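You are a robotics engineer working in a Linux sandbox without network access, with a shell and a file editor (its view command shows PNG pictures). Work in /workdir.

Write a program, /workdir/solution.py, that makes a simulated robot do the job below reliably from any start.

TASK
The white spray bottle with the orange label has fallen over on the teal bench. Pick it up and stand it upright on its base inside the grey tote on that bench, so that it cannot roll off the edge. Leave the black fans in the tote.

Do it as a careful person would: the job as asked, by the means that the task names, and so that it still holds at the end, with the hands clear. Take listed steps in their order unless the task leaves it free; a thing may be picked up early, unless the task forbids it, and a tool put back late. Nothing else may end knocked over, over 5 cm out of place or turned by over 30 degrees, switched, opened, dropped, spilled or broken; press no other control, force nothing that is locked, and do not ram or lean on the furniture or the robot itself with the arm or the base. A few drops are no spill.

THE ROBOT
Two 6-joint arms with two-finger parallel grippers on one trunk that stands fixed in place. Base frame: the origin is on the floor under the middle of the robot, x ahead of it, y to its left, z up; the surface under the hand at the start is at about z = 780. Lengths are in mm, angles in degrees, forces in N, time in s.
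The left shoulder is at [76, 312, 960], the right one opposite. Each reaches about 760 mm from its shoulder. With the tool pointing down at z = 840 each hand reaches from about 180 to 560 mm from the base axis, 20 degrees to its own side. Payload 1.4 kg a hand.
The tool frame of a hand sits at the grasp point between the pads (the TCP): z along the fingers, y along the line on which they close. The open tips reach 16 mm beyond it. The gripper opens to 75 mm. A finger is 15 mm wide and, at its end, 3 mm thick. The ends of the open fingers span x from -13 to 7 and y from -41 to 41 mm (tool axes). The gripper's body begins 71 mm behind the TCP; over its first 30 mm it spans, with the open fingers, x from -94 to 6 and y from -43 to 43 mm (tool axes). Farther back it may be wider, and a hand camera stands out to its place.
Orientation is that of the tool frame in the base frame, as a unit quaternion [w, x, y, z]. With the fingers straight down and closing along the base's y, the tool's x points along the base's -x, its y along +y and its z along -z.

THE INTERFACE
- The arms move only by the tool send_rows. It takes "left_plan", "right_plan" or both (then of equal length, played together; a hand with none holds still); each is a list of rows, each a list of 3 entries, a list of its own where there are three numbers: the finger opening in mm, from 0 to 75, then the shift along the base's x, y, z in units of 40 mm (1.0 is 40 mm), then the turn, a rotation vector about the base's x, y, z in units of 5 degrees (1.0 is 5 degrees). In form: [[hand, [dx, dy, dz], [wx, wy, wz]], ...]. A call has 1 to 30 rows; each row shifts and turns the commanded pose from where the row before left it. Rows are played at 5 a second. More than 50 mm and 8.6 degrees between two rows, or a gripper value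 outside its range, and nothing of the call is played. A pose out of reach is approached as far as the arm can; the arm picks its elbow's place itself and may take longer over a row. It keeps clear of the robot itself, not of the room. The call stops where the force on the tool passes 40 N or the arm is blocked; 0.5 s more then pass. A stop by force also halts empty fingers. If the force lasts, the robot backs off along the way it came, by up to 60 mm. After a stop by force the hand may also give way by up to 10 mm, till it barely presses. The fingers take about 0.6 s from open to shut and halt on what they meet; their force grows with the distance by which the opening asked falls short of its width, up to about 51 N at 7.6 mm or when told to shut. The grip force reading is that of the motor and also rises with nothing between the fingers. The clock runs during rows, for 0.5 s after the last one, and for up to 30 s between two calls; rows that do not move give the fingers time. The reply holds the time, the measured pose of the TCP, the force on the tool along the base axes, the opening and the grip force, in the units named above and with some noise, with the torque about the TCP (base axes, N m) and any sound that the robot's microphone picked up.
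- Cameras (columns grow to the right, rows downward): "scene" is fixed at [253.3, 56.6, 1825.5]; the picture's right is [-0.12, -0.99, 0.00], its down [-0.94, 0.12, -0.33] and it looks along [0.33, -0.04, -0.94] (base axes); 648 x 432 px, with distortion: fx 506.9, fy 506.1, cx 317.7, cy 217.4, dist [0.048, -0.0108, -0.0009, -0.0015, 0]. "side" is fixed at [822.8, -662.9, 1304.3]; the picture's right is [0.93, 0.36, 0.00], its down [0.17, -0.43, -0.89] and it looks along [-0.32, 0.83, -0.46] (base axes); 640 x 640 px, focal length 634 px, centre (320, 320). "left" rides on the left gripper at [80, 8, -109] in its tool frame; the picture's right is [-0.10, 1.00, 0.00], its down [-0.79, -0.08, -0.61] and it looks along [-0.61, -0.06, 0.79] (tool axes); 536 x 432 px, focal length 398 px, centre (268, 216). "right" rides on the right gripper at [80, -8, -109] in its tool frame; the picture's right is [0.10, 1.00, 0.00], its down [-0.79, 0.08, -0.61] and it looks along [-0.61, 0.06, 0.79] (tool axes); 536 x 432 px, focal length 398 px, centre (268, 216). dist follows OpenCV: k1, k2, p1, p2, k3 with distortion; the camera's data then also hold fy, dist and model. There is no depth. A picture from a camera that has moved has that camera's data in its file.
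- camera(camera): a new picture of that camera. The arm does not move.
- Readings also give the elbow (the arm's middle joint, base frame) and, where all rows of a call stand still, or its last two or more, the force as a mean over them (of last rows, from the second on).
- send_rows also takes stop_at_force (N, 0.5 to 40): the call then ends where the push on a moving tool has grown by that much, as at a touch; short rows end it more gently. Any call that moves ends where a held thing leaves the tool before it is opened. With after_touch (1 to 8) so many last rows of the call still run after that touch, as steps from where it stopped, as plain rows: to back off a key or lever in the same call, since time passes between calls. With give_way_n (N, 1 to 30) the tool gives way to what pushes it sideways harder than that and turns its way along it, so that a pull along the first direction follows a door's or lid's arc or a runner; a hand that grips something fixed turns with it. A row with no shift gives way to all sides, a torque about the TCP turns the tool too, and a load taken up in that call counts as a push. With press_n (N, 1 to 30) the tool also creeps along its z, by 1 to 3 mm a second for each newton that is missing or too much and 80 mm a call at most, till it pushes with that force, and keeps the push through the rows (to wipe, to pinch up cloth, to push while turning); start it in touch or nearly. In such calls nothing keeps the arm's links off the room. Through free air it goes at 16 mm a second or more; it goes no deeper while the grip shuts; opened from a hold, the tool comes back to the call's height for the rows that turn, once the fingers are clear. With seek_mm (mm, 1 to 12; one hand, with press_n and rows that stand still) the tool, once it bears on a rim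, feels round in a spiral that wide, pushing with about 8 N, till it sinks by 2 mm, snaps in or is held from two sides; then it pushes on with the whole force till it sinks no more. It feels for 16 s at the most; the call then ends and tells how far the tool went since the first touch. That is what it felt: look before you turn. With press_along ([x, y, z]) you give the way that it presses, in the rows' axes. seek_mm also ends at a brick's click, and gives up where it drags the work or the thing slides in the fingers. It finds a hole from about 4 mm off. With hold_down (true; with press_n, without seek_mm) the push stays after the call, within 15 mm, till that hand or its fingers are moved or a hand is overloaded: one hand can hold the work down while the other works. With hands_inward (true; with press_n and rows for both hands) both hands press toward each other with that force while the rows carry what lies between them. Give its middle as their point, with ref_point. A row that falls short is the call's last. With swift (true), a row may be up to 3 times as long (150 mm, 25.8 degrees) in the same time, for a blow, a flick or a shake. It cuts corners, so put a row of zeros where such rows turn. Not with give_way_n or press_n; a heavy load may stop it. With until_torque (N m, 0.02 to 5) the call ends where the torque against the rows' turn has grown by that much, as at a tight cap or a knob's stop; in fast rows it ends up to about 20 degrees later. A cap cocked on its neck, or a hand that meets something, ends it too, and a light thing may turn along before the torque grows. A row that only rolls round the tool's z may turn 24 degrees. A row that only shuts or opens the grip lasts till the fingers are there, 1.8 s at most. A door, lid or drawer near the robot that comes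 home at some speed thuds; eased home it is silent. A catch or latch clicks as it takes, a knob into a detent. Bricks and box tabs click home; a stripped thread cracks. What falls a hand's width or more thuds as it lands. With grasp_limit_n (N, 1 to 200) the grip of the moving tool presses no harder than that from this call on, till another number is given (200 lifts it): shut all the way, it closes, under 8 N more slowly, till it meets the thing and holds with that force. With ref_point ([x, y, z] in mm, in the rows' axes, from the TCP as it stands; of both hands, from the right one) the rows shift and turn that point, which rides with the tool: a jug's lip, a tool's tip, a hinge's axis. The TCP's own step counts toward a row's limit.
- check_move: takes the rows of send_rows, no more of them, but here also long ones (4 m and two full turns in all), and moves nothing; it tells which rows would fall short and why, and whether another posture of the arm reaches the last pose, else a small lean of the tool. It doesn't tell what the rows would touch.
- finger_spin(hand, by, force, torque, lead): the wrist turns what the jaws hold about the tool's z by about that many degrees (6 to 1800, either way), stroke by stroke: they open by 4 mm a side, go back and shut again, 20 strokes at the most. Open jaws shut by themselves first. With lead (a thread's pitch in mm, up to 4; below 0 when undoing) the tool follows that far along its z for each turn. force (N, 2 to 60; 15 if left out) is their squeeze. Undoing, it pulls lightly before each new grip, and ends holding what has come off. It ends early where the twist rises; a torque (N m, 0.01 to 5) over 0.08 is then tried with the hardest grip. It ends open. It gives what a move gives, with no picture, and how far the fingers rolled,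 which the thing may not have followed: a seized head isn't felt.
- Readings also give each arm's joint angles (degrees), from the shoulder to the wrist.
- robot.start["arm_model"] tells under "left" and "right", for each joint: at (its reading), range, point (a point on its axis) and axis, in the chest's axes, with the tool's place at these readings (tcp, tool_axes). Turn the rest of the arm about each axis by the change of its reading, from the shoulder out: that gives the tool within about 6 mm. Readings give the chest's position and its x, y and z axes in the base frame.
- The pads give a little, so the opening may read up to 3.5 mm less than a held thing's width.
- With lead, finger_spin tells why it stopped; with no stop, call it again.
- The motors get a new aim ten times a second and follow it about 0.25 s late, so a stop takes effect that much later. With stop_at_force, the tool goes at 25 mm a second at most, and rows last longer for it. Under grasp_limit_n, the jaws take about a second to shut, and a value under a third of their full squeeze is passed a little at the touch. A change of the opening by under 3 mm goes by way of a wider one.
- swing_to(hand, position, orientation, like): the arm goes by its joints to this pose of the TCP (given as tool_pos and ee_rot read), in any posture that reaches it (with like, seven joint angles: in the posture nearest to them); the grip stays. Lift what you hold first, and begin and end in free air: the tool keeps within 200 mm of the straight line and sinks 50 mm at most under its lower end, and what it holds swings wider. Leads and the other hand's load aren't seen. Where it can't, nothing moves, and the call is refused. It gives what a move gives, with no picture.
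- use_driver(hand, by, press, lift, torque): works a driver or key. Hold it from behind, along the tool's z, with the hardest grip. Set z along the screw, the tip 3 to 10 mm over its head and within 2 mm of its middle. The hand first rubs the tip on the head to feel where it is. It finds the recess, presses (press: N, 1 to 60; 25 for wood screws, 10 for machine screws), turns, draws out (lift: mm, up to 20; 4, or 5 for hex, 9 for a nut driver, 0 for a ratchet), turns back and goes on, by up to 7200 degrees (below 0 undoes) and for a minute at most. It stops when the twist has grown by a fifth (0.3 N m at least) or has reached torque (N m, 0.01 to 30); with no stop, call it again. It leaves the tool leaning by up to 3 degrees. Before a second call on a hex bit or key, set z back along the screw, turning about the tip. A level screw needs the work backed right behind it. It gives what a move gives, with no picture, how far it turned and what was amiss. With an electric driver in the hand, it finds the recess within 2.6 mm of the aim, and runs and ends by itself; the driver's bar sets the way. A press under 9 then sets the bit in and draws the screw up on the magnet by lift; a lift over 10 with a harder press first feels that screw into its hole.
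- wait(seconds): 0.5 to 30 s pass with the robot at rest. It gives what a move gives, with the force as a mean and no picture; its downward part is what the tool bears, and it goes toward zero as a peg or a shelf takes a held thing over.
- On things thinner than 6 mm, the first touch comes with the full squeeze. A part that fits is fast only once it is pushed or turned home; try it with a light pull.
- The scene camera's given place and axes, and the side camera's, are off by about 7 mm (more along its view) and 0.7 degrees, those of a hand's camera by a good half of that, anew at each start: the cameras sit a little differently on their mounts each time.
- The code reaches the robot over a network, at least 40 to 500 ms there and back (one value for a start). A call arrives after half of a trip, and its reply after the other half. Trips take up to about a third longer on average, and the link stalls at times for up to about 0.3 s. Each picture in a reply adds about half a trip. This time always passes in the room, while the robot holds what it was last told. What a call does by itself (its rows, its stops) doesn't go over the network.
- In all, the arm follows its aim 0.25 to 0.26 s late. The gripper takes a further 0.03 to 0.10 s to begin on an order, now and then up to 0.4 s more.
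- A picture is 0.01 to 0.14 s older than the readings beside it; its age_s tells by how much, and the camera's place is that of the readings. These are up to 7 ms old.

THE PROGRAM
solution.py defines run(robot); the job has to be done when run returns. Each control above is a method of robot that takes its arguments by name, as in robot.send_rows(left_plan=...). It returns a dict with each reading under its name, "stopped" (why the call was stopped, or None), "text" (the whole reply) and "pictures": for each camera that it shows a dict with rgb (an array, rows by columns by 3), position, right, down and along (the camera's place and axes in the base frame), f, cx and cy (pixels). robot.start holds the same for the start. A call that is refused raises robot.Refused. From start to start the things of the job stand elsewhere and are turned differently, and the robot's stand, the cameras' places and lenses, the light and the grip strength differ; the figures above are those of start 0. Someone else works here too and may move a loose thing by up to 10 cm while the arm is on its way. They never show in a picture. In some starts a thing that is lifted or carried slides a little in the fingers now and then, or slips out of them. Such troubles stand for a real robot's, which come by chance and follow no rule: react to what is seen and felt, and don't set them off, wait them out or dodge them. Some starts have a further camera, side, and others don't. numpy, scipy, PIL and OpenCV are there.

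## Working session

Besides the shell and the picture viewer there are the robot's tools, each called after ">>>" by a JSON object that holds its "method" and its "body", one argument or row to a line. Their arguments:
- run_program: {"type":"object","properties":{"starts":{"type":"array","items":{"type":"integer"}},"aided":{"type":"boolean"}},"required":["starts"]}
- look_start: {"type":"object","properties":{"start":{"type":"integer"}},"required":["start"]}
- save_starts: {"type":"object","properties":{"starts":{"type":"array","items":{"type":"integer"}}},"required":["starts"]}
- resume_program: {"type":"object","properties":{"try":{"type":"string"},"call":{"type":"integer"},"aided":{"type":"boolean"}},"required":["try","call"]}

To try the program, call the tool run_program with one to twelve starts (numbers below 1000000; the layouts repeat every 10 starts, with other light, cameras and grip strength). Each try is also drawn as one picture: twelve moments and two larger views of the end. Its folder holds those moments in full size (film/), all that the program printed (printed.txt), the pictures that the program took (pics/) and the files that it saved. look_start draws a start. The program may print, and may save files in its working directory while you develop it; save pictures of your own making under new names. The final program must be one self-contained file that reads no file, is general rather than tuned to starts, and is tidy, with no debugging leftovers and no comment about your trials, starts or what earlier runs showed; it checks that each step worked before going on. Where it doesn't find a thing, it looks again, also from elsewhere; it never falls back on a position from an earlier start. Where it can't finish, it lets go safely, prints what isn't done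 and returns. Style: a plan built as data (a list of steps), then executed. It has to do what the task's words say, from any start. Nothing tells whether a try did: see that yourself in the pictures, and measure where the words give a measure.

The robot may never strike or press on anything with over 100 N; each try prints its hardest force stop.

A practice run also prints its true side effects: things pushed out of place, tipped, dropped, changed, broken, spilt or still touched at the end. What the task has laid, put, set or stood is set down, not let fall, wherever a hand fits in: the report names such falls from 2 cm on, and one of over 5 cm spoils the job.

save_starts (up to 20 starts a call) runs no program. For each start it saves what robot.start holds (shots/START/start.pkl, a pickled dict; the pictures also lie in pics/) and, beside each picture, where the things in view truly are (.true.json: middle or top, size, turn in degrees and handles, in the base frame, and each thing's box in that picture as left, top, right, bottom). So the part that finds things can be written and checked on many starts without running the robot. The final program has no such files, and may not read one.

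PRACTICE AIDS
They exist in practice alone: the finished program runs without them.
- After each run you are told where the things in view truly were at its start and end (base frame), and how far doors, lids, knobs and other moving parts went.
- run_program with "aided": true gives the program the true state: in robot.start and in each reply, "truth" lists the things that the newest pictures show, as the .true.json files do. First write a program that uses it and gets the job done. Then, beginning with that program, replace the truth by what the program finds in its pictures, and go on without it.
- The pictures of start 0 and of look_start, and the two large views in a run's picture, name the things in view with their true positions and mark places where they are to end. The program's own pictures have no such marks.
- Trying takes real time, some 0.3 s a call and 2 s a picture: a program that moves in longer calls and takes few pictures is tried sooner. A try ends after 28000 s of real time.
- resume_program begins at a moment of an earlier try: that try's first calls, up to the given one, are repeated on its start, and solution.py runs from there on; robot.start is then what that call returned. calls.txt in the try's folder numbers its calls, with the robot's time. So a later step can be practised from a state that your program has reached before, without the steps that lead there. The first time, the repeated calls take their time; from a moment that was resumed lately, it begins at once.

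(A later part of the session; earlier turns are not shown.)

```bash
cd /workdir; cat runs/017_start2/dev.txt | cut -c1-230; echo ------; cat runs/017_start4/dev.txt | cut -c1-230
```

```text
   look True scene tote (array([756.,  55.]), -0.6, [[811.0, 53.0], [822.0, -73.0], [824.0, 173.0]]) bottle [524. 157. 780.] up [ 0. -0. 57.] yaw -1 | err head [9. 7. 0.] base [9. 7. 0.] rot [ 0.   0.  -0.9] true tilt 0.0 14s
     move l t=13.4 n=1 w=0.0 at [ 310.  476. 1152.] err [0.3 1.3 4.3] [ 0.5 -0.5  0.5] dq [ 0.   0.  -0.8  0.   0.4  0.3] gap 74.9
     move r t=18.2 n=1 w=0.0 at [ 307. -476. 1149.] err [-2.9 -0.7  1. ] [-0.3  0.1 -0.5] dq [-0.2 -0.4  0.1  0.2  0.5  0.1] gap 74.9
   look True scene tote (array([756.,  55.]), -0.6, [[811.0, 53.0], [822.0, -73.0], [824.0, 173.0]]) bottle [524. 157. 780.] up [-0.  0. 57.] yaw -1 | err head [9. 7. 0.] base [9. 7. 0.] rot [-0.  -0.  -0.9] true tilt 0.0 10s
   way 0.90 left seat [ -2.   0. 253.] az 0 ang 90.0->90.0 end [693. 118. 784.] up [ 0.  0. 57.] yaw -61 top 943 lean 6 6s
Step: go near the bottle
     fingers (75.0,) gap 74.9 force 0.0 at [ 310.  476. 1154.]
     move l t=39.7 n=2 w=0.0 at [ 408.  158. 1024.] err [-0.4 -0.6 -4.2] [0.5 0.5 0.1] dq [ 0.2  0.6  0.2 -0.1  0.3 -0.1] gap 74.9
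Step: check that nothing has moved
Step: close in on the bottle
     sight a=0.92 moved [ -0.3 -11.8 -21.6] [ 0.9  0.8 -1.3] tcp_b [-116.7    8.8  263.7] z_b [57.3  1.4  0.3] | err head [  9.  -5. -22.] base [  5.  -1. -22.] rot [ 0.9  0.8 -2.2] true tilt 0.0
     move l t=44.0 n=3 w=0.0 at [ 468.  152. 1009.] err [-1.1  1.3 -2.7] [0.2 0.2 0.2] dq [ 0.   0.1  0.4 -0.2  0.2 -0.1] gap 74.9
     sight a=0.93 moved [4.3 2.6 1.2] [-0.2  0.9  0.4] tcp_b [-61.2  -1.  243.2] z_b [57.3 -0.2  0.7] | err head [ 14.   3. -15.] base [ 10.   2. -15.] rot [-0.2  0.9 -0.5] true tilt 0.0
     move l t=47.0 n=3 w=0.0 at [ 524.  150. 1018.] err [ 0.4 -1.2 -0. ] [ 0.2 -0.4 -0. ] dq [ 0.2  0.4 -0.  -0.8  0.2 -0.4] gap 74.9
     sight a=0.84 moved [1.7 1.7 1.6] [ 0.   0.2 -0. ] tcp_b [ -7.3  -2.9 246.4] z_b [57.3  0.   0.6] | err head [16.  3. -9.] base [15.  3. -9.] rot [-0.   0.3 -0.9] true tilt 0.0
     move l t=49.0 n=1 w=0.0 at [ 526.  154. 1020.] err [ 0.7  0.9 -0.4] [ 0.1  0.4 -0.1] dq [-0.2 -0.1 -0.3  0.9 -0.3  0.2] gap 74.9
     sight a=0.86 moved [0.2 0.5 0.1] [-0.1  0.6  0.1] tcp_b [ -5.5   0.5 247.5] z_b [57.3 -0.2  0.1] | err head [16.  4. -8.] base [14.  3. -8.] rot [-0.1  0.6 -0.8] true tilt 0.0
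     skew [-2.8  0.9 -0.8] offs [[8.0, -3.0, -5.0], [8.0, -3.0, -5.0]] miss [ 0.5  0.5 -0.5]
Step: pinch it firmly
     fingers (0, 200.0) gap 23.5 force 51.3 at [ 527.  154. 1022.]
     sight a=0.90 moved [-0.8  0.3  0.2] [-0.3 -0.6  0.2] tcp_b [ -4.9   0.2 247.1] z_b [57.3 -0.4 -0.5] | err head [16.  4. -5.] base [16.  3. -5.] rot [-0.3 -0.1 -0.7] true tilt 0.5
Step: lift it
     move l t=63.2 n=9 w=8.0 at [ 529.  159. 1048.] err [-2.6 -0.8  0.8] [-0.2  1.7 -0.9] dq [-0.1 -0.2 -0.8  2.3 -1.   0.5] gap 23.5 model [ 2.7  2.2  6.7 -0. ] q [ -1.  17. 115. -40.  26.   0.]
     sight a=0.88 moved [ 0.3 -0.6 -5.1] [ 0.5 -0.1 -1. ] tcp_b [ -5.5  -0.1 252.2] z_b [57.3  0.6 -0.1] | err head [15.  8. -2.] base [15.  4. -2.] rot [-1.   0.  -0.6] true tilt 1.7
     move l t=69.0 n=8 w=8.0 at [ 531.  159. 1191.] err [-0.4 -0.7 -4. ] [-0.1  1.2 -0.3] dq [ 0.   0.3 -0.1  1.  -0.3  0.1] gap 23.5 model [ 2.7  2.4  6.8 -0.1] q [ -1.  10.  90. -10.  28.   1.]
     sight a=0.90 moved [-0.2  0.1  0.4] [-0.2  0.1 -0.2] tcp_b [ -5.3   0.  251.8] z_b [57.3  0.8 -0.2] | err head [14.  7. -3.] base [15.  3. -3.] rot [-1.1 -0.2 -1.4] true tilt 1.5
     observe [530. 160. 933.] up [ 1. -1. 57.] yaw -61 skew [-0.3  2.  -3.7] offs [[9.0, 6.0, -18.0], [14.0, 8.0, -11.0]] fans 3 tote [758.  61.] | err head [16. 10. -9.] base [17. 11. -9.] rot [ 0.2 -0.2 -0.4] true tilt 1.5
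Step: choose its spot
   way 0.61 left seat [ -2.   0. 253.] az 0 ang 90.0->90.0 end [695. 115. 784.] up [ 0.  0. 57.] yaw -61 top 943 lean 6 0s
Step: carry it over the spot
     move l t=75.9 n=8 w=8.0 at [ 666.  126. 1190.] err [-1.2 -1.3 -3.1] [ 0.   0.7 -0.4] dq [ 0.1 -0.   0.3  0.3 -0.4  0.1] gap 23.5 model [ 3.7  2.6  8.3 -0.8] q [ 3. 44. 45. -6. 33.  2.]
     sight a=0.91 moved [-0.1  0.3 -0.3] [0.2 0.1 0. ] tcp_b [ -5.   -0.  252.1] z_b [57.3  0.8 -0. ] | err head [19. 12. -8.] base [20. 16. -8.] rot [ 0.9 -0.3  0.3] true tilt 5.2
     observe [688. 114. 939.] up [-5.  2. 57.] yaw -61 skew [-0.3  2.  -3.3] offs [[13.0, 9.0, -18.0], [17.0, 11.0, -9.0]] fans 3 tote [761.  64.] | err head [19. 11. -8.] base [19. 15. -8.] rot [0.7 0.  0.3] true tilt 5.2
     move l t=80.3 n=8 w=8.0 at [ 668.  129. 1191.] err [-0.9 -0.5 -2.4] [-0.1  0.5 -0.4] dq [-0.  -0.1  0.6 -0.4 -0.4  0.4] gap 23.5 model [ 3.7  2.6  8.3 -0.9] q [ 3. 45. 44. -7. 33.  3.]
     sight a=0.91 moved [-0.4 -0.2  0. ] [-0.1  0.1 -0.1] tcp_b [ -4.9   0.4 252. ] z_b [57.3  0.8 -0.1] | err head [19. 14. -7.] base [18. 16. -8.] rot [0.6 0.1 0.3] true tilt 5.9
     observe [694. 117. 940.] up [-5.  2. 57.] yaw -61 skew [-0.3  1.8 -3.6] offs [[14.0, 13.0, -20.0], [17.0, 13.0, -9.0]] fans 3 tote [761.  67.] | err head [18. 14. -8.] base [19. 17. -8.] rot [ 0.8 -0.   0.1] true tilt 5.9
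Step: lower it
     move l t=87.1 n=8 w=8.0 at [ 693.  124. 1064.] err [-2.2 -1.6 -3.7] [-0.3  0.8 -0.7] dq [ 0.   0.1  0.5 -0.3 -0.7  0.6] gap 23.5 model [3.8 2.5 7.4 0. ] q [  3.  52.  56. -17.  33.   0.]
     sight a=0.85 moved [ 0.1 -0.2 -5.2] [ 0.1 -0.1  0.1] tcp_b [ -5.2   0.3 257.2] z_b [57.3  0.7 -0.1] | err head [18. 11. -8.] base [19. 11. -8.] rot [ 0.2 -0.4 -0.5] true tilt 1.2
     move l t=92.7 n=2 w=0.0 at [ 696.  128. 1030.] err [ 0.2  2.  -8.7] [0.1 1.4 0.2] dq [-0.2  0.4  0.3  0.7  0.1 -0.1] gap 23.5
     sight a=0.91 moved [-0.  -0.2  1. ] [0.2 0.1 0.2] tcp_b [ -5.3   0.4 256.2] z_b [57.3  0.5  0.2] | err head [ 18.  12. -11.] base [ 16.  14. -11.] rot [ 0.5  0.3 -0.3] true tilt 1.2
Step: check that it stands
     observe [695. 127. 774.] up [ 1. -1. 57.] yaw -59 skew [-0.3  2.5 -4. ] offs [[15.0, 11.0, -25.0], [18.0, 11.0, -12.0]] fans 3 tote [759.  66.] | err head [ 20.  13. -11.] base [ 20.  16. -11.] rot [ 0.8 -0.1  0.4] true tilt 
Step: let go of it
     fingers (75.0,) gap 74.9 force 0.1 at [ 699.  129. 1027.]
Step: take the hand away
     move l t=100.2 n=8 w=0.0 at [ 643.  224. 1049.] err [ 1.1  0.9 -4.2] [0.2 0.8 0.3] dq [-0.   0.3 -0.2  1.2  0.3 -0.6] gap 74.9
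     move l t=108.6 n=1 w=0.0 at [ 308.  474. 1150.] err [-1.4 -0.2  2.4] [ 0.3 -0.6  0.5] dq [-0.1 -0.5  0.1 -0.2  0.2  0.4] gap 74.9
   look True scene tote (array([756.,  55.]), -0.6, [[811.0, 53.0], [822.0, -73.0], [830.0, 176.0]]) bottle [684. 117. 784.] up [-0.  0. 57.] yaw -60 | mid err [11.  6.  0.] 10s
Done: the bottle stands upright in the tote.
------
   look True scene tote (array([727., 256.]), 0.2, [[782.0, 255.0], [794.0, 375.0], [791.0, 132.0]]) bottle [482. 191. 833.] up [-57.  -1.   1.] yaw -78 | err head [-5. -7. -1.] base [-5. -8. -0.] rot [-0.3 -0.1 -0.2] true tilt 88
     move l t=17.4 n=1 w=0.0 at [ 310.  474. 1151.] err [ 0.2 -0.3  3.2] [ 0.2 -0.7  0.2] dq [-0.  -0.3 -0.3 -0.2 -0.1  0.3] gap 74.8
     move r t=22.0 n=1 w=0.0 at [ 309. -473. 1148.] err [-0.5  2.2  0.7] [0.1 0.  0.1] dq [ 0.3 -0.2 -0.1  0.3  0.1  0.2] gap 74.9
   look True scene tote (array([727., 256.]), 0.1, [[782.0, 255.0], [793.0, 375.0], [791.0, 132.0]]) bottle [482. 191. 833.] up [-57.  -1.   1.] yaw -78 | err head [-5. -7. -1.] base [-5. -8.  0.] rot [-0.5 -0.2 -0.1] true tilt 88
   way 0.64 left seat [ -2.   0. 253.] az 0 ang 257.5->130.0 end [461. 190. 780.] up [ 0.  0. 57.] yaw -5 top 833 lean 6 1s
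Step: go near the bottle
     fingers (75.0,) gap 74.8 force 0.0 at [ 310.  475. 1152.]
     move l t=42.8 n=1 w=0.0 at [203. 176. 947.] err [ 1.1 -0.7 -0.4] [-0.2 -0.7  0.1] dq [ 0.2 -0.3  0.3 -0.6  0.3  0.2] gap 74.8
Step: check that nothing has moved
Step: close in on the bottle
     sight a=0.86 moved [-2.2  7.1  6.9] [-0.4  0.6  2.4] tcp_b [101.4  -8.2 281.1] z_b [-55.6  -0.3 -13.9] | err head [-7.  0.  6.] base [-7. 10.  4.] rot [-0.9  0.4  2.2] true tilt 88.6
     move l t=46.4 n=3 w=0.0 at [216. 191. 893.] err [-0.8  0.3 -2.5] [0.4 0.1 0.2] dq [ 0.3  0.4  0.3 -0.3  0.3  0.4] gap 74.8
     sight a=0.80 moved [-1.   1.3 -0.7] [ 0.1 -0.1  0.1] tcp_b [ 48.1  -1.1 269.2] z_b [-56.    0.3 -12.2] | err head [-3.  2.  6.] base [-3.  2.  7.] rot [-0.4 -0.3  0. ] true tilt 88.6
     move l t=48.8 n=3 w=0.0 at [224. 198. 844.] err [-1.5  1.  -2.6] [0.5 0.3 0.1] dq [ 0.2  0.5  0.3 -0.2  0.2  0.2] gap 74.8
     sight a=0.83 moved [-0.7  0.2 -1.6] [ 0.1 -0.1 -0. ] tcp_b [ -0.3   0.7 259.5] z_b [-56.    0.4 -12. ] | err head [-4.  2.  4.] base [-4.  1.  6.] rot [-0.4 -0.3 -0.1] true tilt 88.6
     skew [-0.7  0.2 -2.5] offs [[0.0, 9.0, 5.0], [0.0, 9.0, 5.0]] miss [-0.8  0.8 -1. ]
Step: pinch it lightly
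     fingers (0, 20) gap 24.2 force 20.7 at [222. 196. 842.]
     sight a=0.93 moved [-0.9  1.3  1.2] [-0.2 -0.3 -0.4] tcp_b [ -3.   -2.4 259.7] z_b [-56.2  -0.2 -11.2] | err head [-5.  1.  6.] base [-5.  1.  8.] rot [-0.2 -0.6  0. ] true tilt 88.5
Step: tip it up
     move l t=63.6 n=15 w=0.0 at [ 457.  204. 1045.] err [5.1 2.8 7.4] [ 0.5 -1.6  1. ] dq [-0.  -0.  -0.7 -0.6  1.3 -0.1] gap 23.9
     sight a=0.93 moved [ -4.5   3.1 -12.3] [ 0.2  0.1 -0.3] tcp_b [ -3.2  -2.6 264. ] z_b [ 43.9   0.1 -36.8] | err head [-4.  5.  1.] base [-2.  3.  1.] rot [-0.4 -0.5  0. ] true tilt 1.5
Step: check that it stands
     observe [458. 209. 778.] up [-0. -1. 57.] yaw -5 skew [ 0.5 -0.6 -2.8] offs [[-7.0, 11.0, 1.0], [-7.0, 5.0, -4.0]] fans 3 tote [720. 267.] | err head [-9.  4. -2.] base [-12.   3.  -2.] rot [-0.3  0.8 -0.7] true tilt 1.5
Step: let go of it
     fingers (75.0,) gap 74.4 force 0.0 at [ 454.  202. 1043.]
Step: take the hand away
     move l t=69.8 n=8 w=0.0 at [ 369.  209. 1142.] err [-0.4 -1.   4.3] [-0.1 -0.7  0.1] dq [ 0.4 -0.2 -0.4 -0.   0.5  0.2] gap 74.4
     move l t=73.8 n=1 w=0.0 at [ 311.  474. 1149.] err [ 1.4 -0.2  1.7] [ 0.  -0.4  0.2] dq [ 0.1  0.  -0.3 -0.1  0.   0.4] gap 74.4
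   look True scene tote (array([727., 256.]), 0.1, [[782.0, 255.0], [793.0, 375.0], [791.0, 132.0]]) bottle [463. 200. 780.] up [ 0.  0. 57.] yaw -5 | err head [-5. -6. -0.] base [-5. -6. -0.] rot [0.  0.1 0.6] true tilt 0.1 9s
   way 0.78 left seat [ -2.   0. 253.] az 0 ang 100.0->100.0 end [671. 302. 784.] up [ 0.  0. 57.] yaw 45 top 943 lean 6 2s
Step: go near the bottle
     fingers (75.0,) gap 74.4 force 0.1 at [ 310.  475. 1150.]
     move l t=91.1 n=2 w=0.0 at [ 348.  208. 1055.] err [-0.8 -0.9  7.1] [-0.5 -1.   0.5] dq [ 1.  -0.4 -0.6 -0.1  1.5  0.2] gap 74.4
Step: check that nothing has moved
Step: close in on the bottle
     sight a=0.85 moved [-4.9 11.2 -6.3] [-0.6 -1.3 -0.1] tcp_b [-109.4  -12.2  283.6] z_b [ 56.4   0.6 -10.2] | err head [-10.   5.  -6.] base [-4.  2. -6.] rot [-0.6 -1.2  0.5] true tilt 0.1
     move l t=94.8 n=3 w=0.0 at [ 400.  216. 1022.] err [ 0.3 -0.6 -1.8] [-0.3  0.2 -0.2] dq [-0.2  0.3  0.1 -0.2 -0.5  0.3] gap 74.4
     sight a=0.93 moved [ 3.9 -0.6  1. ] [-0.1  1.  -0.2] tcp_b [-59.6  -0.5 253.6] z_b [56.6 -0.1 -9.2] | err head [ -9.   6. -13.] base [-13.   6. -13.] rot [-0.1  1.1  0.4] true tilt 0.1
     move l t=97.4 n=3 w=0.0 at [ 456.  214. 1020.] err [ 1.   0.2 -1.2] [-0.   0.  -0.2] dq [-0.3  0.3  0.1 -0.4 -0.5 -0.1] gap 74.4
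     sight a=0.89 moved [ 1.1 -0.6  0.7] [-0.1  0.2  0.2] tcp_b [ -6.9   0.9 246.9] z_b [56.5 -0.5 -9.7] | err head [-6.  6. -7.] base [-7.  6. -7.] rot [-0.1  0.3  0.8] true tilt 0.1
     skew [ 0.8 -0.4 -3.3] offs [[-1.0, 12.0, -6.0], [-1.0, 12.0, -6.0]] miss [-0.1  0.9 -1.9]
Step: pinch it firmly
     fingers (0, 200.0) gap 24.2 force 51.1 at [ 457.  212. 1021.]
     sight a=0.84 moved [-0.9  2.8 -0.8] [ 0.4  0.7 -0.1] tcp_b [ -4.8  -2.7 248.4] z_b [56.6 -0.5 -9. ] | err head [-7.  6. -7.] base [-10.  10.  -7.] rot [0.9 0.7 0.5] true tilt 0.6
Step: lift it
     move l t=108.8 n=9 w=8.0 at [ 457.  214. 1046.] err [-2.   2.3 -0.6] [0.9 0.7 0.3] dq [ 0.  -0.1 -0.   0.9  0.4 -0.5] gap 24.2 model [ 2.2  2.3  6.1 -2.2] q [ 32.  -4. 126. -11. 152.  18.]
     sight a=0.89 moved [-0.3 -0.1 -4.7] [-0.  -0.3 -0.2] tcp_b [ -4.5  -2.7 253.1] z_b [56.6 -0.3 -9.2] | err head [-9.  2. -5.] base [-10.   1.  -5.] rot [-0.1  0.4  0.3] true tilt 1.2
     move l t=114.2 n=8 w=8.0 at [ 459.  213. 1194.] err [-0.3  1.3 -2.4] [0.4 0.7 0.2] dq [-0.1  0.2 -0.1  0.8  0.   0.1] gap 24.2 model [ 2.2  2.3  6.1 -2.3] q [ 32.  -4.  91.  25. 151.  18.]
     sight a=0.89 moved [-0.1 -0.2 -0. ] [ 0.1  0.  -0.1] tcp_b [ -4.3  -2.6 253.1] z_b [56.5 -0.2 -9.2] | err head [-7.  4. -5.] base [-10.   1.  -5.] rot [-0.5  0.7  0.2] true tilt 1.2
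     observe [452. 216. 938.] up [ 2. -0. 57.] yaw 30 skew [ 1.7 -1.1 -2.5] offs [[-6.0, 6.0, -1.0], [-6.0, 3.0, -10.0]] fans 3 tote [720. 263.] | err head [-7.  2. -8.] base [-13.  -2.  -8.] rot [-0.9  1.3 -0.3] true tilt 1.2
Step: choose its spot
   way 0.46 left seat [ -2.   0. 253.] az 0 ang 100.0->100.0 end [664. 301. 784.] up [ 0.  0. 57.] yaw 45 top 943 lean 6 0s
Step: carry it over the spot
     move l t=121.1 n=8 w=8.0 at [ 633.  299. 1197.] err [-3.3  3.1  1.9] [0.1 0.5 0.8] dq [-0.1 -0.  -0.7  1.4  0.7  0.2] gap 24.2 model [ 3.3  2.5  7.8 -1.1] q [ 14.  32.  52.  16. 149.  13.]
     sight a=0.88 moved [0.7 0.9 0.3] [-0.1  0.  -0.2] tcp_b [ -5.5  -2.8 252.9] z_b [56.6 -0.  -9.1] | err head [-5.  1. -7.] base [-9. -2. -7.] rot [-0.6  0.8  0.2] true tilt 6.3
     observe [656. 305. 942.] up [-5.  0. 57.] yaw 46 skew [ 2.7 -0.8 -1.8] offs [[-9.0, 5.0, 0.0], [-8.0, 0.0, -12.0]] fans 3 tote [719. 261.] | err head [-7.  1. -9.] base [-12.  -2. -10.] rot [-0.8  1.2  0.5] true tilt 6.3
     move l t=124.5 n=8 w=8.0 at [ 633.  292. 1189.] err [-0.9  0.1 -5. ] [ 0.3  1.2 -0.2] dq [-0.  -0.2  0.7  0.6 -0.3 -0.1] gap 24.2 model [ 3.3  2.5  7.7 -1.1] q [ 15.  32.  53.  16. 149.  13.]
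     sight a=0.88 moved [ 0.1 -0.1 -0.4] [0.  0.1 0.1] tcp_b [ -5.4  -2.6 253.2] z_b [56.6 -0.1 -9.1] | err head [ -7.  -2. -10.] base [-13.  -5. -11.] rot [-0.8  1.3 -0.1] true tilt 6.1
     observe [656. 300. 937.] up [-5. -0. 57.] yaw 46 skew [ 2.6 -0.7 -1.8] offs [[-10.0, 2.0, 1.0], [-8.0, -2.0, -12.0]] fans 3 tote [717. 258.] | err head [ -7.  -1. -10.] base [-12.  -5. -11.] rot [-0.8  1.2  0. ] true tilt 6.1
Step: lower it
     move l t=130.0 n=8 w=8.0 at [ 657.  292. 1063.] err [-2.4  1.6 -6. ] [ 0.1  1.3 -0.1] dq [-0.2 -0.2  0.7  0.9 -0.3  0.2] gap 24.2 model [ 3.4  2.4  6.7 -1.8] q [ 14.  37.  69.   2. 147.  15.]
     move l t=132.4 n=1 w=8.0 at [ 658.  289. 1062.] err [-1.3 -1.2 -7.7] [ 0.3  1.5 -0.3] dq [ 0.1  0.3  0.4  0.9 -0.2 -0.1] gap 24.2 model [ 3.4  2.4  6.7 -1.8] q [ 14.  38.  69.   2. 148.  15.]
     move l t=134.8 n=1 w=8.0 at [ 658.  292. 1061.] err [-0.9  1.4 -8.4] [ 0.2  1.4 -0.3] dq [-0.2  0.2  0.7  0.5 -0.5 -0. ] gap 24.2 model [ 3.4  2.4  6.7 -1.8] q [ 14.  37.  69.   2. 147.  15.]
     sight a=0.90 moved [-0.7 -0.5  0.2] [0.  0.  0.1] tcp_b [ -4.6  -2.8 253. ] z_b [56.6 -0.2 -9.1] | err head [-10.   0.  -8.] base [-14.  -3.  -8.] rot [-0.7  0.8  0.4] true tilt 1.2
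     move l t=139.8 n=2 w=0.0 at [ 658.  290. 1026.] err [-1.5 -0.6 -9.3] [ 0.5  1.2 -0.1] dq [ 0.1  0.4  0.9 -0.3  0.1 -0.3] gap 24.2
     sight a=0.88 moved [0.3 0.  0.3] [-0.1 -0.  -0.2] tcp_b [ -4.8  -2.6 252.7] z_b [56.6  0.  -9. ] | err head [ -9.  -2. -11.] base [-15.  -5. -11.] rot [-0.7  1.4 -0.2] true tilt 1.1
Step: check that it stands
     observe [657. 296. 774.] up [ 1. -0. 57.] yaw 45 skew [ 2.3 -0.5 -1.6] offs [[-11.0, 5.0, 1.0], [-9.0, -3.0, -13.0]] fans 3 tote [715. 261.] | err head [ -9.  -2. -10.] base [-13.  -6. -10.] rot [-0.9  0.9  0. ] true tilt 1.1
Step: let go of it
     fingers (75.0,) gap 75.1 force 0.1 at [ 659.  290. 1026.]
Step: take the hand away
     move l t=146.0 n=8 w=0.0 at [ 583.  214. 1061.] err [ 0.3  0.3 -7.7] [ 0.3  1.6 -0.4] dq [-0.1  0.6 -0.1  1.2 -0.6  0.2] gap 75.1
     move l t=155.8 n=2 w=0.0 at [ 310.  474. 1150.] err [ 0.8 -0.7  2.2] [ 0.3 -0.5 -0.4] dq [ 0.1 -0.2 -0.1 -0.2 -0.2 -0.2] gap 75.1
   look True scene tote (array([727., 256.]), 0.2, [[791.0, 132.0], [794.0, 375.0], [785.0, 255.0]]) bottle [665. 293. 784.] up [ 0. -0. 57.] yaw 45 | err head [-4. -7. -0.] base [-5. -8. -0.] rot [-0.2  0.2 -0.1] true tilt 0.2 11
Done: the bottle stands upright in the tote.
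```

```bash
cd /workdir; cat runs/017_start15/dev.txt | cut -c1-230
```

```text
   look True scene tote (array([ 774., -111.]), 0.4, [[832.0, -106.0], [846.0, 8.0], [845.0, -235.0]]) bottle [609. 151. 780.] up [ 0. -0. 57.] yaw -0 | err head [-6.  1.  0.] base [-6.  1.  0.] rot [ 0.   0.  -0.3] true tilt 0.0 
     move l t=12.8 n=1 w=0.0 at [ 309.  475. 1151.] err [-0.3  0.4  3.3] [ 0.2 -0.5 -0.1] dq [-0.2 -0.1 -0.5  0.1 -0.3 -0.2] gap 74.9
     move r t=18.4 n=1 w=0.0 at [ 309. -475. 1150.] err [-0.3 -0.3  2.4] [-0.3 -0.5 -0.6] dq [ 0.1 -0.3 -0.1 -0.2  0.5  0.6] gap 75.0
   look True scene tote (array([ 775., -111.]), -0.1, [[833.0, -106.0], [848.0, 8.0], [844.0, -232.0]]) bottle [609. 151. 780.] up [ 0. -0. 57.] yaw -0 | mid err [-6.  1.  0.] 10s
   way 1.87 left seat [ -2.   0. 253.] az 0 ang 110.0->110.0 end [480.   0. 780.] up [ 0.  0. 57.] yaw 0 top 829 lean 0 29s
Step: go near the bottle
     fingers (75.0,) gap 74.9 force 0.0 at [ 309.  475. 1153.]
     move l t=57.9 n=2 w=0.0 at [ 498.  151. 1066.] err [-0.1 -1.  -1.6] [-0.1  0.1 -0. ] dq [ 0.1  0.1  0.1 -0.1  0.   0.2] gap 74.9
Step: check that nothing has moved
Step: close in on the bottle
     sight a=0.94 moved [ -0.4   7.1 -13. ] [2.5 0.8 0.6] tcp_b [-111.3   -5.1  297.3] z_b [ 54.1  -1.4 -18.9] | err head [ -7.   9. -13.] base [-10.  19. -13.] rot [2.5 0.9 0.1] true tilt 0.0
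     move l t=62.0 n=3 w=0.0 at [ 557.  150. 1038.] err [-0.3 -0.4 -0.9] [ 0.1 -0.  -0. ] dq [ 0.1  0.   0.2 -0.2  0.1 -0.1] gap 74.9
     sight a=0.93 moved [1.9 1.6 0.3] [ 0.2 -0.5 -0. ] tcp_b [-56.5  -1.9 266. ] z_b [ 53.7  -0.  -20. ] | err head [-2.  1. -8.] base [-0.  2. -8.] rot [ 0.2 -0.4 -0.5] true tilt 0.0
     move l t=64.7 n=3 w=0.0 at [ 606.  150. 1020.] err [ 1.4 -0.9  0.1] [-0.  -0.1 -0.3] dq [-0.   0.3 -0.3 -0.1 -0.3 -0.1] gap 74.9
     sight a=0.92 moved [1.2 0.  0.3] [ 0.   0.1 -0. ] tcp_b [ -7.2  -0.9 249.5] z_b [ 53.9  -0.2 -19.4] | err head [-2.  1. -9.] base [-3.  1. -9.] rot [ 0.   0.1 -0.5] true tilt 0.0
     skew [-0.8 -1.3  1.9] offs [[4.0, -0.0, -9.0], [4.0, -0.0, -9.0]] miss [ 0.2 -0.9 -0.2]
Step: pinch it firmly
     fingers (0, 200.0) gap 24.1 force 58.1 at [ 607.  150. 1022.]
     sight a=0.82 moved [-1.2  2.2  0.2] [-0.3 -0.3 -0. ] tcp_b [ -5.1  -3.6 251.2] z_b [ 54.   -0.2 -19.2] | err head [-3.  1. -9.] base [-4.  3. -9.] rot [ 0.4  0.2 -0.5] true tilt 0.7
Step: lift it
     move l t=73.3 n=9 w=8.0 at [ 605.  146. 1045.] err [-3.5 -1.1 -2.5] [ 0.4  1.1 -0.4] dq [ 0.2 -0.2  0.1  1.3 -0.2 -0. ] gap 24.1 model [ 3.3  2.5  7.4 -2.1] q [ 26.  28.  80.  11. 132.  19.]
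     sight a=0.82 moved [ 0.3  0.7 -0.1] [-0.3 -0.   0.1] tcp_b [ -5.6  -4.1 251.3] z_b [ 54.   -0.2 -19.1] | err head [-4. -4. -5.] base [-3. -2. -5.] rot [ 0.4 -0.4 -0.4] true tilt 1.2
     move l t=76.8 n=8 w=8.0 at [ 607.  148. 1078.] err [-1.4  1.5 -2.1] [ 0.6  1.1 -0.1] dq [-0.1  0.1 -0.5  1.4 -0.2 -0.2] gap 24.1 model [ 3.3  2.5  7.4 -2.2] q [ 26.  28.  72.  18. 133.  19.]
     sight a=0.91 moved [ 0.3  0.1 -0.4] [ 0. -0. -0.] tcp_b [ -5.9  -4.1 251.7] z_b [ 54.   -0.2 -19.2] | err head [-4. -1. -5.] base [-4. -1. -5.] rot [ 0.1 -0.  -0.3] true tilt 0.8
     observe [601. 164. 824.] up [ 1. -1. 57.] yaw 22 skew [0.8 0.6 3.2] offs [[-2.0, 6.0, -11.0], [-7.0, 6.0, -5.0]] fans 3 tote [ 773. -108.] | err head [-8.  5. -8.] base [-11.   7.  -8.] rot [0.5 0.6 1.8] true tilt 0.8
Step: choose its spot
   way 1.73 left seat [ -2.   0. 253.] az 0 ang 110.0->110.0 end [480.   0. 780.] up [ 0.  0. 57.] yaw 0 top 829 lean 0 0s
Step: carry it over the spot
     move l t=84.6 n=8 w=8.0 at [ 473.   -4. 1070.] err [ -1.4  -0.3 -11.1] [ 1.2  1.3 -0.1] dq [ 0.1  0.8  0.3  0.8 -0.   0.2] gap 24.1 model [ 2.9  2.5  7.1 -2.3] q [ 48.  16.  89.  14. 134.  20.]
     move l t=87.3 n=1 w=8.0 at [ 473.   -2. 1071.] err [-0.7  2.5 -9.8] [1.6 1.1 0.2] dq [-0.1  0.6  0.4  0.8  0.2 -0.3] gap 24.1 model [ 2.9  2.5  7.1 -2.3] q [ 48.  16.  89.  14. 135.  20.]
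     move l t=89.8 n=1 w=8.0 at [ 472.   -5. 1072.] err [-2.1 -0.5 -8.4] [ 1.3  1.1 -0.4] dq [ 0.2  0.5  0.2  0.9 -0.1 -0.1] gap 24.1 model [ 2.9  2.5  7.1 -2.3] q [ 48.  16.  89.  15. 134.  20.]
     sight a=0.88 moved [-0.  -0.3 -2. ] [ 0.1  0.3 -0.5] tcp_b [ -5.9  -3.8 253.7] z_b [ 54.1   0.2 -18.8] | err head [-5. 10. -7.] base [-6. 11. -7.] rot [0.3 0.3 2. ] true tilt 1.6
     observe [474.   2. 820.] up [ 1. -1. 57.] yaw -1 skew [0.1 0.2 2.8] offs [[1.0, 8.0, -9.0], [-1.0, 8.0, -1.0]] fans 3 tote [ 776. -107.] | err head [-4.  8. -6.] base [-4.  8. -6.] rot [0.  0.  1.5] true tilt 1.6
     move l t=94.0 n=8 w=8.0 at [ 476.   -0. 1070.] err [ -1.4   0.4 -12.5] [ 1.2  1.5 -0.1] dq [ 0.   0.7  0.5  0.9 -0.2  0.4] gap 24.1 model [ 2.9  2.5  7.2 -2.3] q [ 48.  16.  90.  14. 134.  20.]
     move l t=96.7 n=1 w=8.0 at [ 475.    2. 1070.] err [ -1.8   2.2 -12.9] [ 1.6  1.7 -0.1] dq [-0.1  0.6  0.7  1.1 -0.2  0.1] gap 24.1 model [ 2.9  2.5  7.2 -2.3] q [ 48.  16.  90.  14. 134.  20.]
     move l t=99.4 n=1 w=8.0 at [ 474.   -1. 1072.] err [ -2.5  -0.3 -10.2] [ 1.3  1.4 -0.3] dq [ 0.2  0.6  0.2  1.2 -0.2  0.2] gap 24.1 model [ 2.9  2.5  7.2 -2.3] q [ 48.  16.  89.  14. 134.  20.]
     sight a=0.84 moved [-0.2 -0.1  0.2] [-0.   0.2 -0.1] tcp_b [ -5.7  -3.7 253.4] z_b [ 54.2   0.3 -18.7] | err head [-3.  7. -6.] base [-6.  8. -6.] rot [0.1 0.5 1.1] true tilt 1.6
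     observe [475.   8. 820.] up [ 1. -1. 57.] yaw -1 skew [-0.2  0.2  2.6] offs [[2.0, 7.0, -8.0], [-1.0, 7.0, 0.0]] fans 3 tote [ 776. -106.] | err head [-3.  7. -5.] base [-4.  7. -5.] rot [0.1 0.3 1. ] true tilt 1.6
     move l t=103.9 n=8 w=8.0 at [ 476.   -1. 1076.] err [-1.3  0.4 -6.8] [ 0.9  1.1 -0.3] dq [-0.   0.3  0.1  0.9 -0.4 -0. ] gap 24.1 model [ 2.9  2.5  7.1 -2.3] q [ 48.  16.  89.  14. 134.  20.]
     move l t=106.4 n=1 w=8.0 at [ 476.   -0. 1075.] err [-1.4  0.9 -7.7] [ 1.   1.1 -0.1] dq [-0.   0.3  0.3  0.8 -0.2  0.1] gap 24.1 model [ 2.9  2.5  7.1 -2.3] q [ 48.  16.  89.  14. 134.  20.]
     move l t=108.9 n=1 w=8.0 at [ 474.    1. 1072.] err [ -2.9   2.2 -10. ] [ 1.7  1.7 -0.3] dq [-0.   0.3  0.4  1.6 -0.4 -0.1] gap 24.1 model [ 2.9  2.5  7.1 -2.3] q [ 48.  16.  89.  15. 134.  20.]
     sight a=0.86 moved [ 0.4  0.1 -0.5] [0.  0.  0.1] tcp_b [ -6.2  -3.8 253.9] z_b [ 54.2   0.2 -18.7] | err head [-3.  8. -4.] base [-2.  7. -4.] rot [-0.  -0.5  1.4] true tilt 2.8
     observe [473.  12. 819.] up [ 2. -2. 57.] yaw -0 skew [-0.4  0.1  2.4] offs [[2.0, 7.0, -7.0], [-0.0, 7.0, 0.0]] fans 3 tote [ 776. -107.] | err head [-3.  7. -4.] base [-1.  7. -4.] rot [-0.  -0.5  1.3] true tilt 2.8
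     move l t=112.9 n=8 w=8.0 at [ 477.   -1. 1076.] err [-0.   0.9 -7.2] [ 0.8  0.8 -0.1] dq [-0.1  0.4  0.4  0.2 -0.2 -0.1] gap 24.1 model [ 2.9  2.5  7.2 -2.3] q [ 48.  16.  89.  13. 134.  19.]
     move l t=115.4 n=1 w=8.0 at [ 476.   -2. 1076.] err [-1.6 -0.7 -7.1] [ 0.9  1.  -0.3] dq [ 0.1  0.4  0.1  0.8 -0.3  0.1] gap 24.1 model [ 2.9  2.5  7.2 -2.3] q [ 48.  16.  89.  14. 134.  20.]
     move l t=117.8 n=1 w=8.0 at [ 476.   -1. 1074.] err [-1.   0.8 -8.8] [ 1.4  1.2 -0.2] dq [-0.   0.5  0.3  0.8 -0.2 -0.2] gap 24.1 model [ 2.9  2.5  7.2 -2.3] q [ 48.  16.  89.  14. 134.  19.]
     sight a=0.84 moved [-0.1  1.  -0.1] [ 0. -0.  0.] tcp_b [ -6.1  -4.8 254.1] z_b [ 54.2   0.1 -18.7] | err head [-2.  8. -5.] base [-0.  8. -5.] rot [ 0.2 -0.4  1.2] true tilt 1.9
     observe [477.  10. 820.] up [ 1. -1. 57.] yaw -1 skew [-0.4  0.   2.4] offs [[2.0, 7.0, -7.0], [0.0, 9.0, 0.0]] fans 3 tote [ 776. -106.] | err head [-2.  8. -5.] base [-0.  8. -5.] rot [ 0.2 -0.4  1.2] true tilt 1.9
     move l t=121.8 n=8 w=8.0 at [ 475.   -3. 1078.] err [-2.2 -0.4 -5.5] [ 0.7  0.9 -0.4] dq [ 0.1  0.2  0.2  0.8 -0.3  0. ] gap 24.1 model [ 2.9  2.5  7.1 -2.3] q [ 48.  16.  89.  14. 134.  20.]
     sight a=0.85 moved [-0.5 -1.1  0.2] [ 0.1  0.  -0.2] tcp_b [ -5.6  -3.6 253.8] z_b [ 54.2   0.3 -18.7] | err head [-3.  6. -5.] base [-3.  7. -5.] rot [ 0.2 -0.1  1.1] true tilt 1.2
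     observe [476.   5. 823.] up [ 1. -1. 57.] yaw -0 skew [-0.2  0.2  2.6] offs [[2.0, 7.0, -6.0], [-1.0, 7.0, -0.0]] fans 3 tote [ 776. -106.] | err head [-3.  6. -6.] base [-4.  7. -6.] rot [0.3 0.1 1.3] true tilt 1.1
Step: lower it
     move l t=125.8 n=8 w=8.0 at [ 475.    0. 1059.] err [-2.   1.6 -7.3] [ 1.   1.2 -0.2] dq [-0.   0.2  0.4  1.  -0.3  0. ] gap 24.1 model [ 2.9  2.5  7.2 -2.3] q [ 48.  16.  93.  10. 134.  20.]
     move l t=128.4 n=1 w=8.0 at [ 474.   -1. 1058.] err [-3.3  0.2 -7.7] [ 1.3  1.  -0.5] dq [ 0.2  0.2  0.6  0.7 -0.1 -0.3] gap 24.1 model [ 2.9  2.5  7.2 -2.3] q [ 48.  16.  93.  10. 135.  20.]
     move l t=130.9 n=1 w=8.0 at [ 476.   -0. 1059.] err [-1.5  1.  -6.4] [ 0.7  1.  -0. ] dq [-0.   0.3  0.2  1.  -0.2  0.3] gap 24.1 model [ 2.9  2.5  7.2 -2.3] q [ 48.  16.  93.  10. 134.  20.]
     sight a=0.85 moved [0.7 0.4 0.3] [-0.2 -0.1  0.1] tcp_b [ -6.3  -4.1 253.6] z_b [ 54.1   0.3 -18.8] | err head [-2.  9. -5.] base [-1.  9. -5.] rot [ 0.  -0.2  1.7] true tilt 1.2
     move l t=135.9 n=2 w=0.0 at [ 474.   -3. 1027.] err [-2.3 -1.1 -4.6] [ 1.2  0.3 -0.4] dq [ 0.4  0.3  0.3  0.   0.2 -0.7] gap 24.1
     sight a=0.84 moved [-0.1 -0.1 -0.5] [0.  0.2 0.2] tcp_b [ -6.2  -3.9 254. ] z_b [ 54.2   0.1 -18.5] | err head [-2.  6. -7.] base [-4.  9. -7.] rot [0.6 0.4 1.5] true tilt 0.6
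Step: check that it stands
     observe [477.   6. 772.] up [ 1. -1. 57.] yaw -0 skew [0.1 0.1 2.9] offs [[2.0, 7.0, -6.0], [-0.0, 7.0, -3.0]] fans 3 tote [ 777. -106.] | err head [-3.  6. -8.] base [-5.  9. -8.] rot [0.5 0.6 1.5] true tilt 0.6
Step: let go of it
     fingers (75.0,) gap 74.8 force 0.1 at [ 474.   -3. 1025.]
Step: take the hand away
     move l t=142.9 n=8 w=0.0 at [ 370.   -4. 1084.] err [-0.7  0.1 -2.5] [ 0.4  0.5 -0.1] dq [ 0.   0.2 -0.1  0.6 -0.2  0.2] gap 74.8
     move l t=152.0 n=2 w=0.0 at [ 308.  472. 1147.] err [-1.7 -2.2 -0.7] [0.  0.3 0.1] dq [ 0.4 -0.4  0.4  0.2  0.4  0.2] gap 74.8
   look True scene tote (array([ 774., -112.]), 0.1, [[832.0, -107.0], [847.0, 7.0], [844.0, -233.0]]) bottle [475.  -2. 780.] up [ 0. -0. 57.] yaw -1 | mid err [-5.  0.  0.] 10s
   way 1.00 right seat [ -2.   0. 253.] az 0 ang 90.0->90.0 end [ 718. -178.  784.] up [ 0.  0. 57.] yaw 60 top 945 lean 10 1s
Step: go near the bottle
     fingers (75.0,) gap 75.0 force 0.0 at [ 309. -476. 1154.]
     move r t=172.6 n=2 w=0.0 at [ 358.    1. 1022.] err [-1.6  0.1 -6.2] [-0.8  0.2 -0.2] dq [ 0.3  0.9  0.4 -0.9  0.5 -0.4] gap 75.0
Step: check that nothing has moved
Step: close in on the bottle
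     sight a=0.87 moved [9.8 2.6 1.4] [1.1 0.5 1.2] tcp_b [-127.2   -0.3  239.3] z_b [57.3 -1.4  0.4] | err head [4. 3. 1.] base [2. 8. 1.] rot [1.1 0.5 1.5] true tilt 0.0
     move r t=177.0 n=3 w=0.0 at [ 429.   -5. 1028.] err [ 0.3 -0.3 -5.2] [-0.8  0.4  0.4] dq [-0.1  0.4  0.4 -0.1 -0.5 -0.3] gap 75.0
     sight a=0.92 moved [ 1.6 -1.9  0.6] [0.  0.1 0.2] tcp_b [-57.3   1.7 242. ] z_b [57.3  0.2 -0.3] | err head [ 6. -6.  5.] base [ 5. -5.  5.] rot [0.1 0.2 0.5] true tilt 0.0
     move r t=179.6 n=3 w=0.0 at [ 481.   -7. 1031.] err [ 0.6  1.6 -3.2] [-0.2  0.2 -0.2] dq [ 0.1  0.7 -0.3 -0.1  0.4 -0. ] gap 75.0
     sight a=0.80 moved [-0.5 -1.3  0.2] [-0.4 -0.9  0.2] tcp_b [ -5.1   2.9 244.7] z_b [57.3 -0.4 -1.1] | err head [ 6. -8.  6.] base [ 9. -9.  6.] rot [-0.4 -0.8  0.5] true tilt 0.0
     move r t=181.5 n=1 w=0.0 at [ 481.   -9. 1025.] err [ 1.1  0.9 -4.6] [0.3 0.4 0.6] dq [-0.3  0.3  0.2  0.2 -0.9  0.8] gap 75.0
     move r t=182.8 n=1 w=0.0 at [ 480.   -8. 1031.] err [0.8 1.6 1.4] [ 0.1 -0.3  0.5] dq [-0.   0.1 -0.1 -0.5 -0.5 -0.3] gap 75.0
     sight a=0.80 moved [-0.8  0.5  0.8] [ 0.2 -0.4 -0.1] tcp_b [ -4.5   1.1 248.6] z_b [57.3  0.6 -0.1] | err head [ 4. -7.  3.] base [ 6. -7.  3.] rot [ 0.2 -0.3  0.2] true tilt 0.0
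     skew [ 0.7  1.5 -0.5] offs [[9.0, -8.0, 1.0], [9.0, -8.0, 1.0]] miss [1.5 1.1 0.6]
Step: pinch it firmly
     fingers (0, 200.0) gap 23.9 force 58.3 at [ 481.   -8. 1030.]
     sight a=0.93 moved [-0.2 -0.5 -0. ] [ 0.1 -0.1  0.2] tcp_b [ -3.6   1.4 249.7] z_b [57.3  0.1 -0.1] | err head [ 4. -7.  1.] base [ 4. -6.  1.] rot [0.2 0.  0.4] true tilt 0.0
Step: lift it
     move r t=201.8 n=9 w=8.0 at [ 481.  -15. 1057.] err [-2.2 -2.2  1.5] [-0.   0.2  0.5] dq [-0.3 -0.4  0.1  0.4 -0.7  0. ] gap 23.8 model [2.8 2.2 6.  0. ] q [ 16.  23. 105. -37.  20.  -0.]
     sight a=0.89 moved [-0.1 -0.3 -0.2] [ 0.4 -0.2 -0.2] tcp_b [ -3.3   1.4 249.9] z_b [57.3  0.3 -0.5] | err head [  4. -11.   3.] base [ 6. -7.  3.] rot [ 0.9 -0.5  0.3] true tilt 0.8
     move r t=207.2 n=8 w=8.0 at [ 482.  -14. 1194.] err [-1.1 -1.1 -1. ] [-0.3  0.1  0. ] dq [-0.1 -0.2  0.   1.2 -0.1 -0.8] gap 23.8 model [2.8 2.3 5.9 0.2] q [16. 19. 78. -4. 21. -2.]
     sight a=0.89 moved [-0.   0.4  0. ] [0. 0. 0.] tcp_b [ -3.8   1.3 249.8] z_b [57.3  0.3 -0.6] | err head [ 3. -9.  3.] base [ 5. -6.  3.] rot [ 0.7 -0.3  0.1] true tilt 1.2
     observe [485. -19. 936.] up [ 1.  2. 57.] yaw 84 skew [ 4.2  3.3 -3.3] offs [[12.0, -11.0, -6.0], [11.0, -13.0, -1.0]] fans 3 tote [ 787. -125.] | err head [  8. -11.  -5.] base [  7. -14.  -5.] rot [-0.6  0.1 -1.7] true tilt
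Step: choose its spot
   way 0.79 right seat [ -2.   0. 253.] az 0 ang 90.0->90.0 end [ 723. -159.  784.] up [ 0.  0. 57.] yaw 60 top 945 lean 10 0s
Step: carry it over the spot
     move r t=215.7 n=8 w=8.0 at [ 676. -171. 1186.] err [-2.2 -0.2 -4.6] [-0.   1.1  1. ] dq [-0.2  0.1  0.3  0.3 -1.2  0.5] gap 23.8 model [ 3.7  2.6  8.2 -1.6] q [ -2.  47.  44. -13.  27.   4.]
     sight a=0.92 moved [-0.1 -0.6 -0.3] [0.4 0.2 0.1] tcp_b [ -3.2   1.5 250.1] z_b [57.3  0.2 -0.8] | err head [  7. -17.  -5.] base [  7. -20.  -5.] rot [-0.3  0.3 -2.4] true tilt 9.2
     observe [ 714. -156.  940.] up [-8. -3. 57.] yaw 62 skew [ 3.9  3.3 -2.8] offs [[10.0, -19.0, -7.0], [5.0, -15.0, -3.0]] fans 3 tote [ 786. -133.] | err head [  7. -17.  -4.] base [  5. -19.  -4.] rot [-0.1  0.5 -2.3] true ti
     move r t=219.7 n=8 w=8.0 at [ 678. -179. 1182.] err [ 1.9 -0.8 -8.3] [0.2 1.3 0.2] dq [-0.1  0.6  0.3 -0.1 -0.3  0.5] gap 23.8 model [ 3.7  2.6  8.2 -1.5] q [ -3.  47.  45. -13.  27.   4.]
     move r t=222.2 n=1 w=8.0 at [ 678. -176. 1183.] err [ 1.6  1.7 -7.6] [0.  1.1 0.3] dq [ 0.1  0.6  0.   0.4 -0.2  0.1] gap 23.8 model [ 3.7  2.6  8.2 -1.5] q [ -2.  47.  45. -13.  28.   3.]
     move r t=224.7 n=1 w=8.0 at [ 679. -179. 1181.] err [ 2.4 -1.3 -9.9] [0.1 1.1 0. ] dq [-0.1  0.5  0.9 -0.5 -0.1  0.3] gap 23.8 model [ 3.7  2.6  8.2 -1.5] q [ -3.  46.  45. -14.  28.   4.]
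     sight a=0.89 moved [-0.   0.3  0.1] [0.1 0.1 0.1] tcp_b [ -3.5   1.3 250. ] z_b [57.3  0.1 -0.8] | err head [  6. -17.  -4.] base [  4. -18.  -5.] rot [ 0.1  0.7 -2. ] true tilt 9.5
     observe [ 719. -168.  934.] up [-9. -2. 57.] yaw 60 skew [ 4.   3.1 -3.1] offs [[10.0, -19.0, -8.0], [4.0, -15.0, -3.0]] fans 3 tote [ 785. -133.] | err head [  6. -17.  -5.] base [  4. -18.  -5.] rot [-0.1  0.6 -1.9] true ti
Step: lower it
     move r t=231.1 n=8 w=8.0 at [ 718. -170. 1064.] err [-0.6 -0.5 -2.2] [ 0.1  1.  -0.2] dq [-0.  -0.1  0.1  0.9  0.2  0.1] gap 23.8 model [3.8 2.4 6.9 0.2] q [-1. 61. 37. -5. 29. -2.]
     sight a=0.85 moved [-0.4 -0.4 -0.1] [-0.1 -0.3  0.1] tcp_b [ -3.    1.2 250.1] z_b [57.3 -0.  -0.9] | err head [  3. -15.  -5.] base [  2. -16.  -5.] rot [-0.4  0.2 -1.3] true tilt 0.6
     move r t=236.7 n=2 w=0.0 at [ 718. -169. 1026.] err [-0.8  0.7 -5.8] [-0.2  0.7  0. ] dq [ 0.1  0.   0.7  0.3  0.  -0.4] gap 23.8
     sight a=0.87 moved [0.2 0.  0. ] [ 0.4 -0.  -0.1] tcp_b [ -3.1   1.4 250. ] z_b [57.3  0.1 -1.2] | err head [  2. -15.  -8.] base [  1. -16.  -8.] rot [-0.4  0.3 -1.3] true tilt 0.6
Step: check that it stands
     observe [ 717. -165.  776.] up [ 0. -0. 57.] yaw 61 skew [ 4.   2.5 -3.2] offs [[8.0, -18.0, -8.0], [-2.0, -10.0, -7.0]] fans 3 tote [ 784. -133.] | err head [  1. -14.  -8.] base [  0. -16.  -8.] rot [-0.4  0.1 -0.7] true ti
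Step: let go of it
     fingers (75.0,) gap 74.5 force 0.0 at [ 716. -168. 1026.]
Step: take the hand away
     move r t=244.0 n=8 w=0.0 at [ 664. -264. 1045.] err [ 1.5 -0.  -8.6] [ 0.2  1.2 -0.2] dq [ 0.   0.8 -0.1  0.5  0.3  0. ] gap 74.5
     move r t=252.2 n=1 w=0.0 at [ 304. -472. 1146.] err [-5.   3.1 -1.9] [ 0.5  0.4 -0.4] dq [-0.1 -0.8  0.8  0.6  0.1  0.4] gap 74.5
   look True scene tote (array([ 775., -111.]), 0.4, [[833.0, -109.0], [847.0, 8.0], [843.0, -232.0]]) bottle [ 712. -149.  784.] up [-0. -0. 57.] yaw 61 | mid err [-5.  2.  0.] 10s
Done: the bottle stands upright in the tote.
```

>>> {"method": "look_start", "body": {
  "start": 7
}}

```text
t: 0.0
left_tool_pos: [321.8, 227.9, 1029.9]
left_ee_rot: [0.001, 0.003, 1.0, 0.002]
left_wrist_force: [-0.9, -0.4, -0.4]
left_ft_torque: [0.04, 0.03, -0.01]
left_finger_gap: 75.0
left_grasp_force: 0.0
left_joint angles: [13.5, 10.3, 0.0, 81.9, 87.8, 90.3, 13.2]
left_elbow: [123.9, 283.2, 1221.2]
right_tool_pos: [396.9, -299.9, 884.5]
right_ee_rot: [-0.001, -0.005, 1.0, -0.003]
right_wrist_force: [-0.5, -0.3, 0.1]
right_ft_torque: [-0.03, -0.01, -0.01]
right_finger_gap: 75.1
right_grasp_force: 0.2
right_joint angles: [0.3, 26.8, 0.0, 93.3, 60.0, 90.4, -0.4]
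right_elbow: [197.7, -298.4, 1195.6]
chest position: [-0.1, -0.0, 960.1]
chest axes: [[1.0, 0.0, 0.0], [0.0, 1.0, 0.0], [0.0, 0.0, 1.0]]
pictures: runs/018_start7/pics/000_scene.png, runs/018_start7/pics/000_right.png, runs/018_start7/pics/000_left.png, runs/018_start7/pics/000_side.png
```

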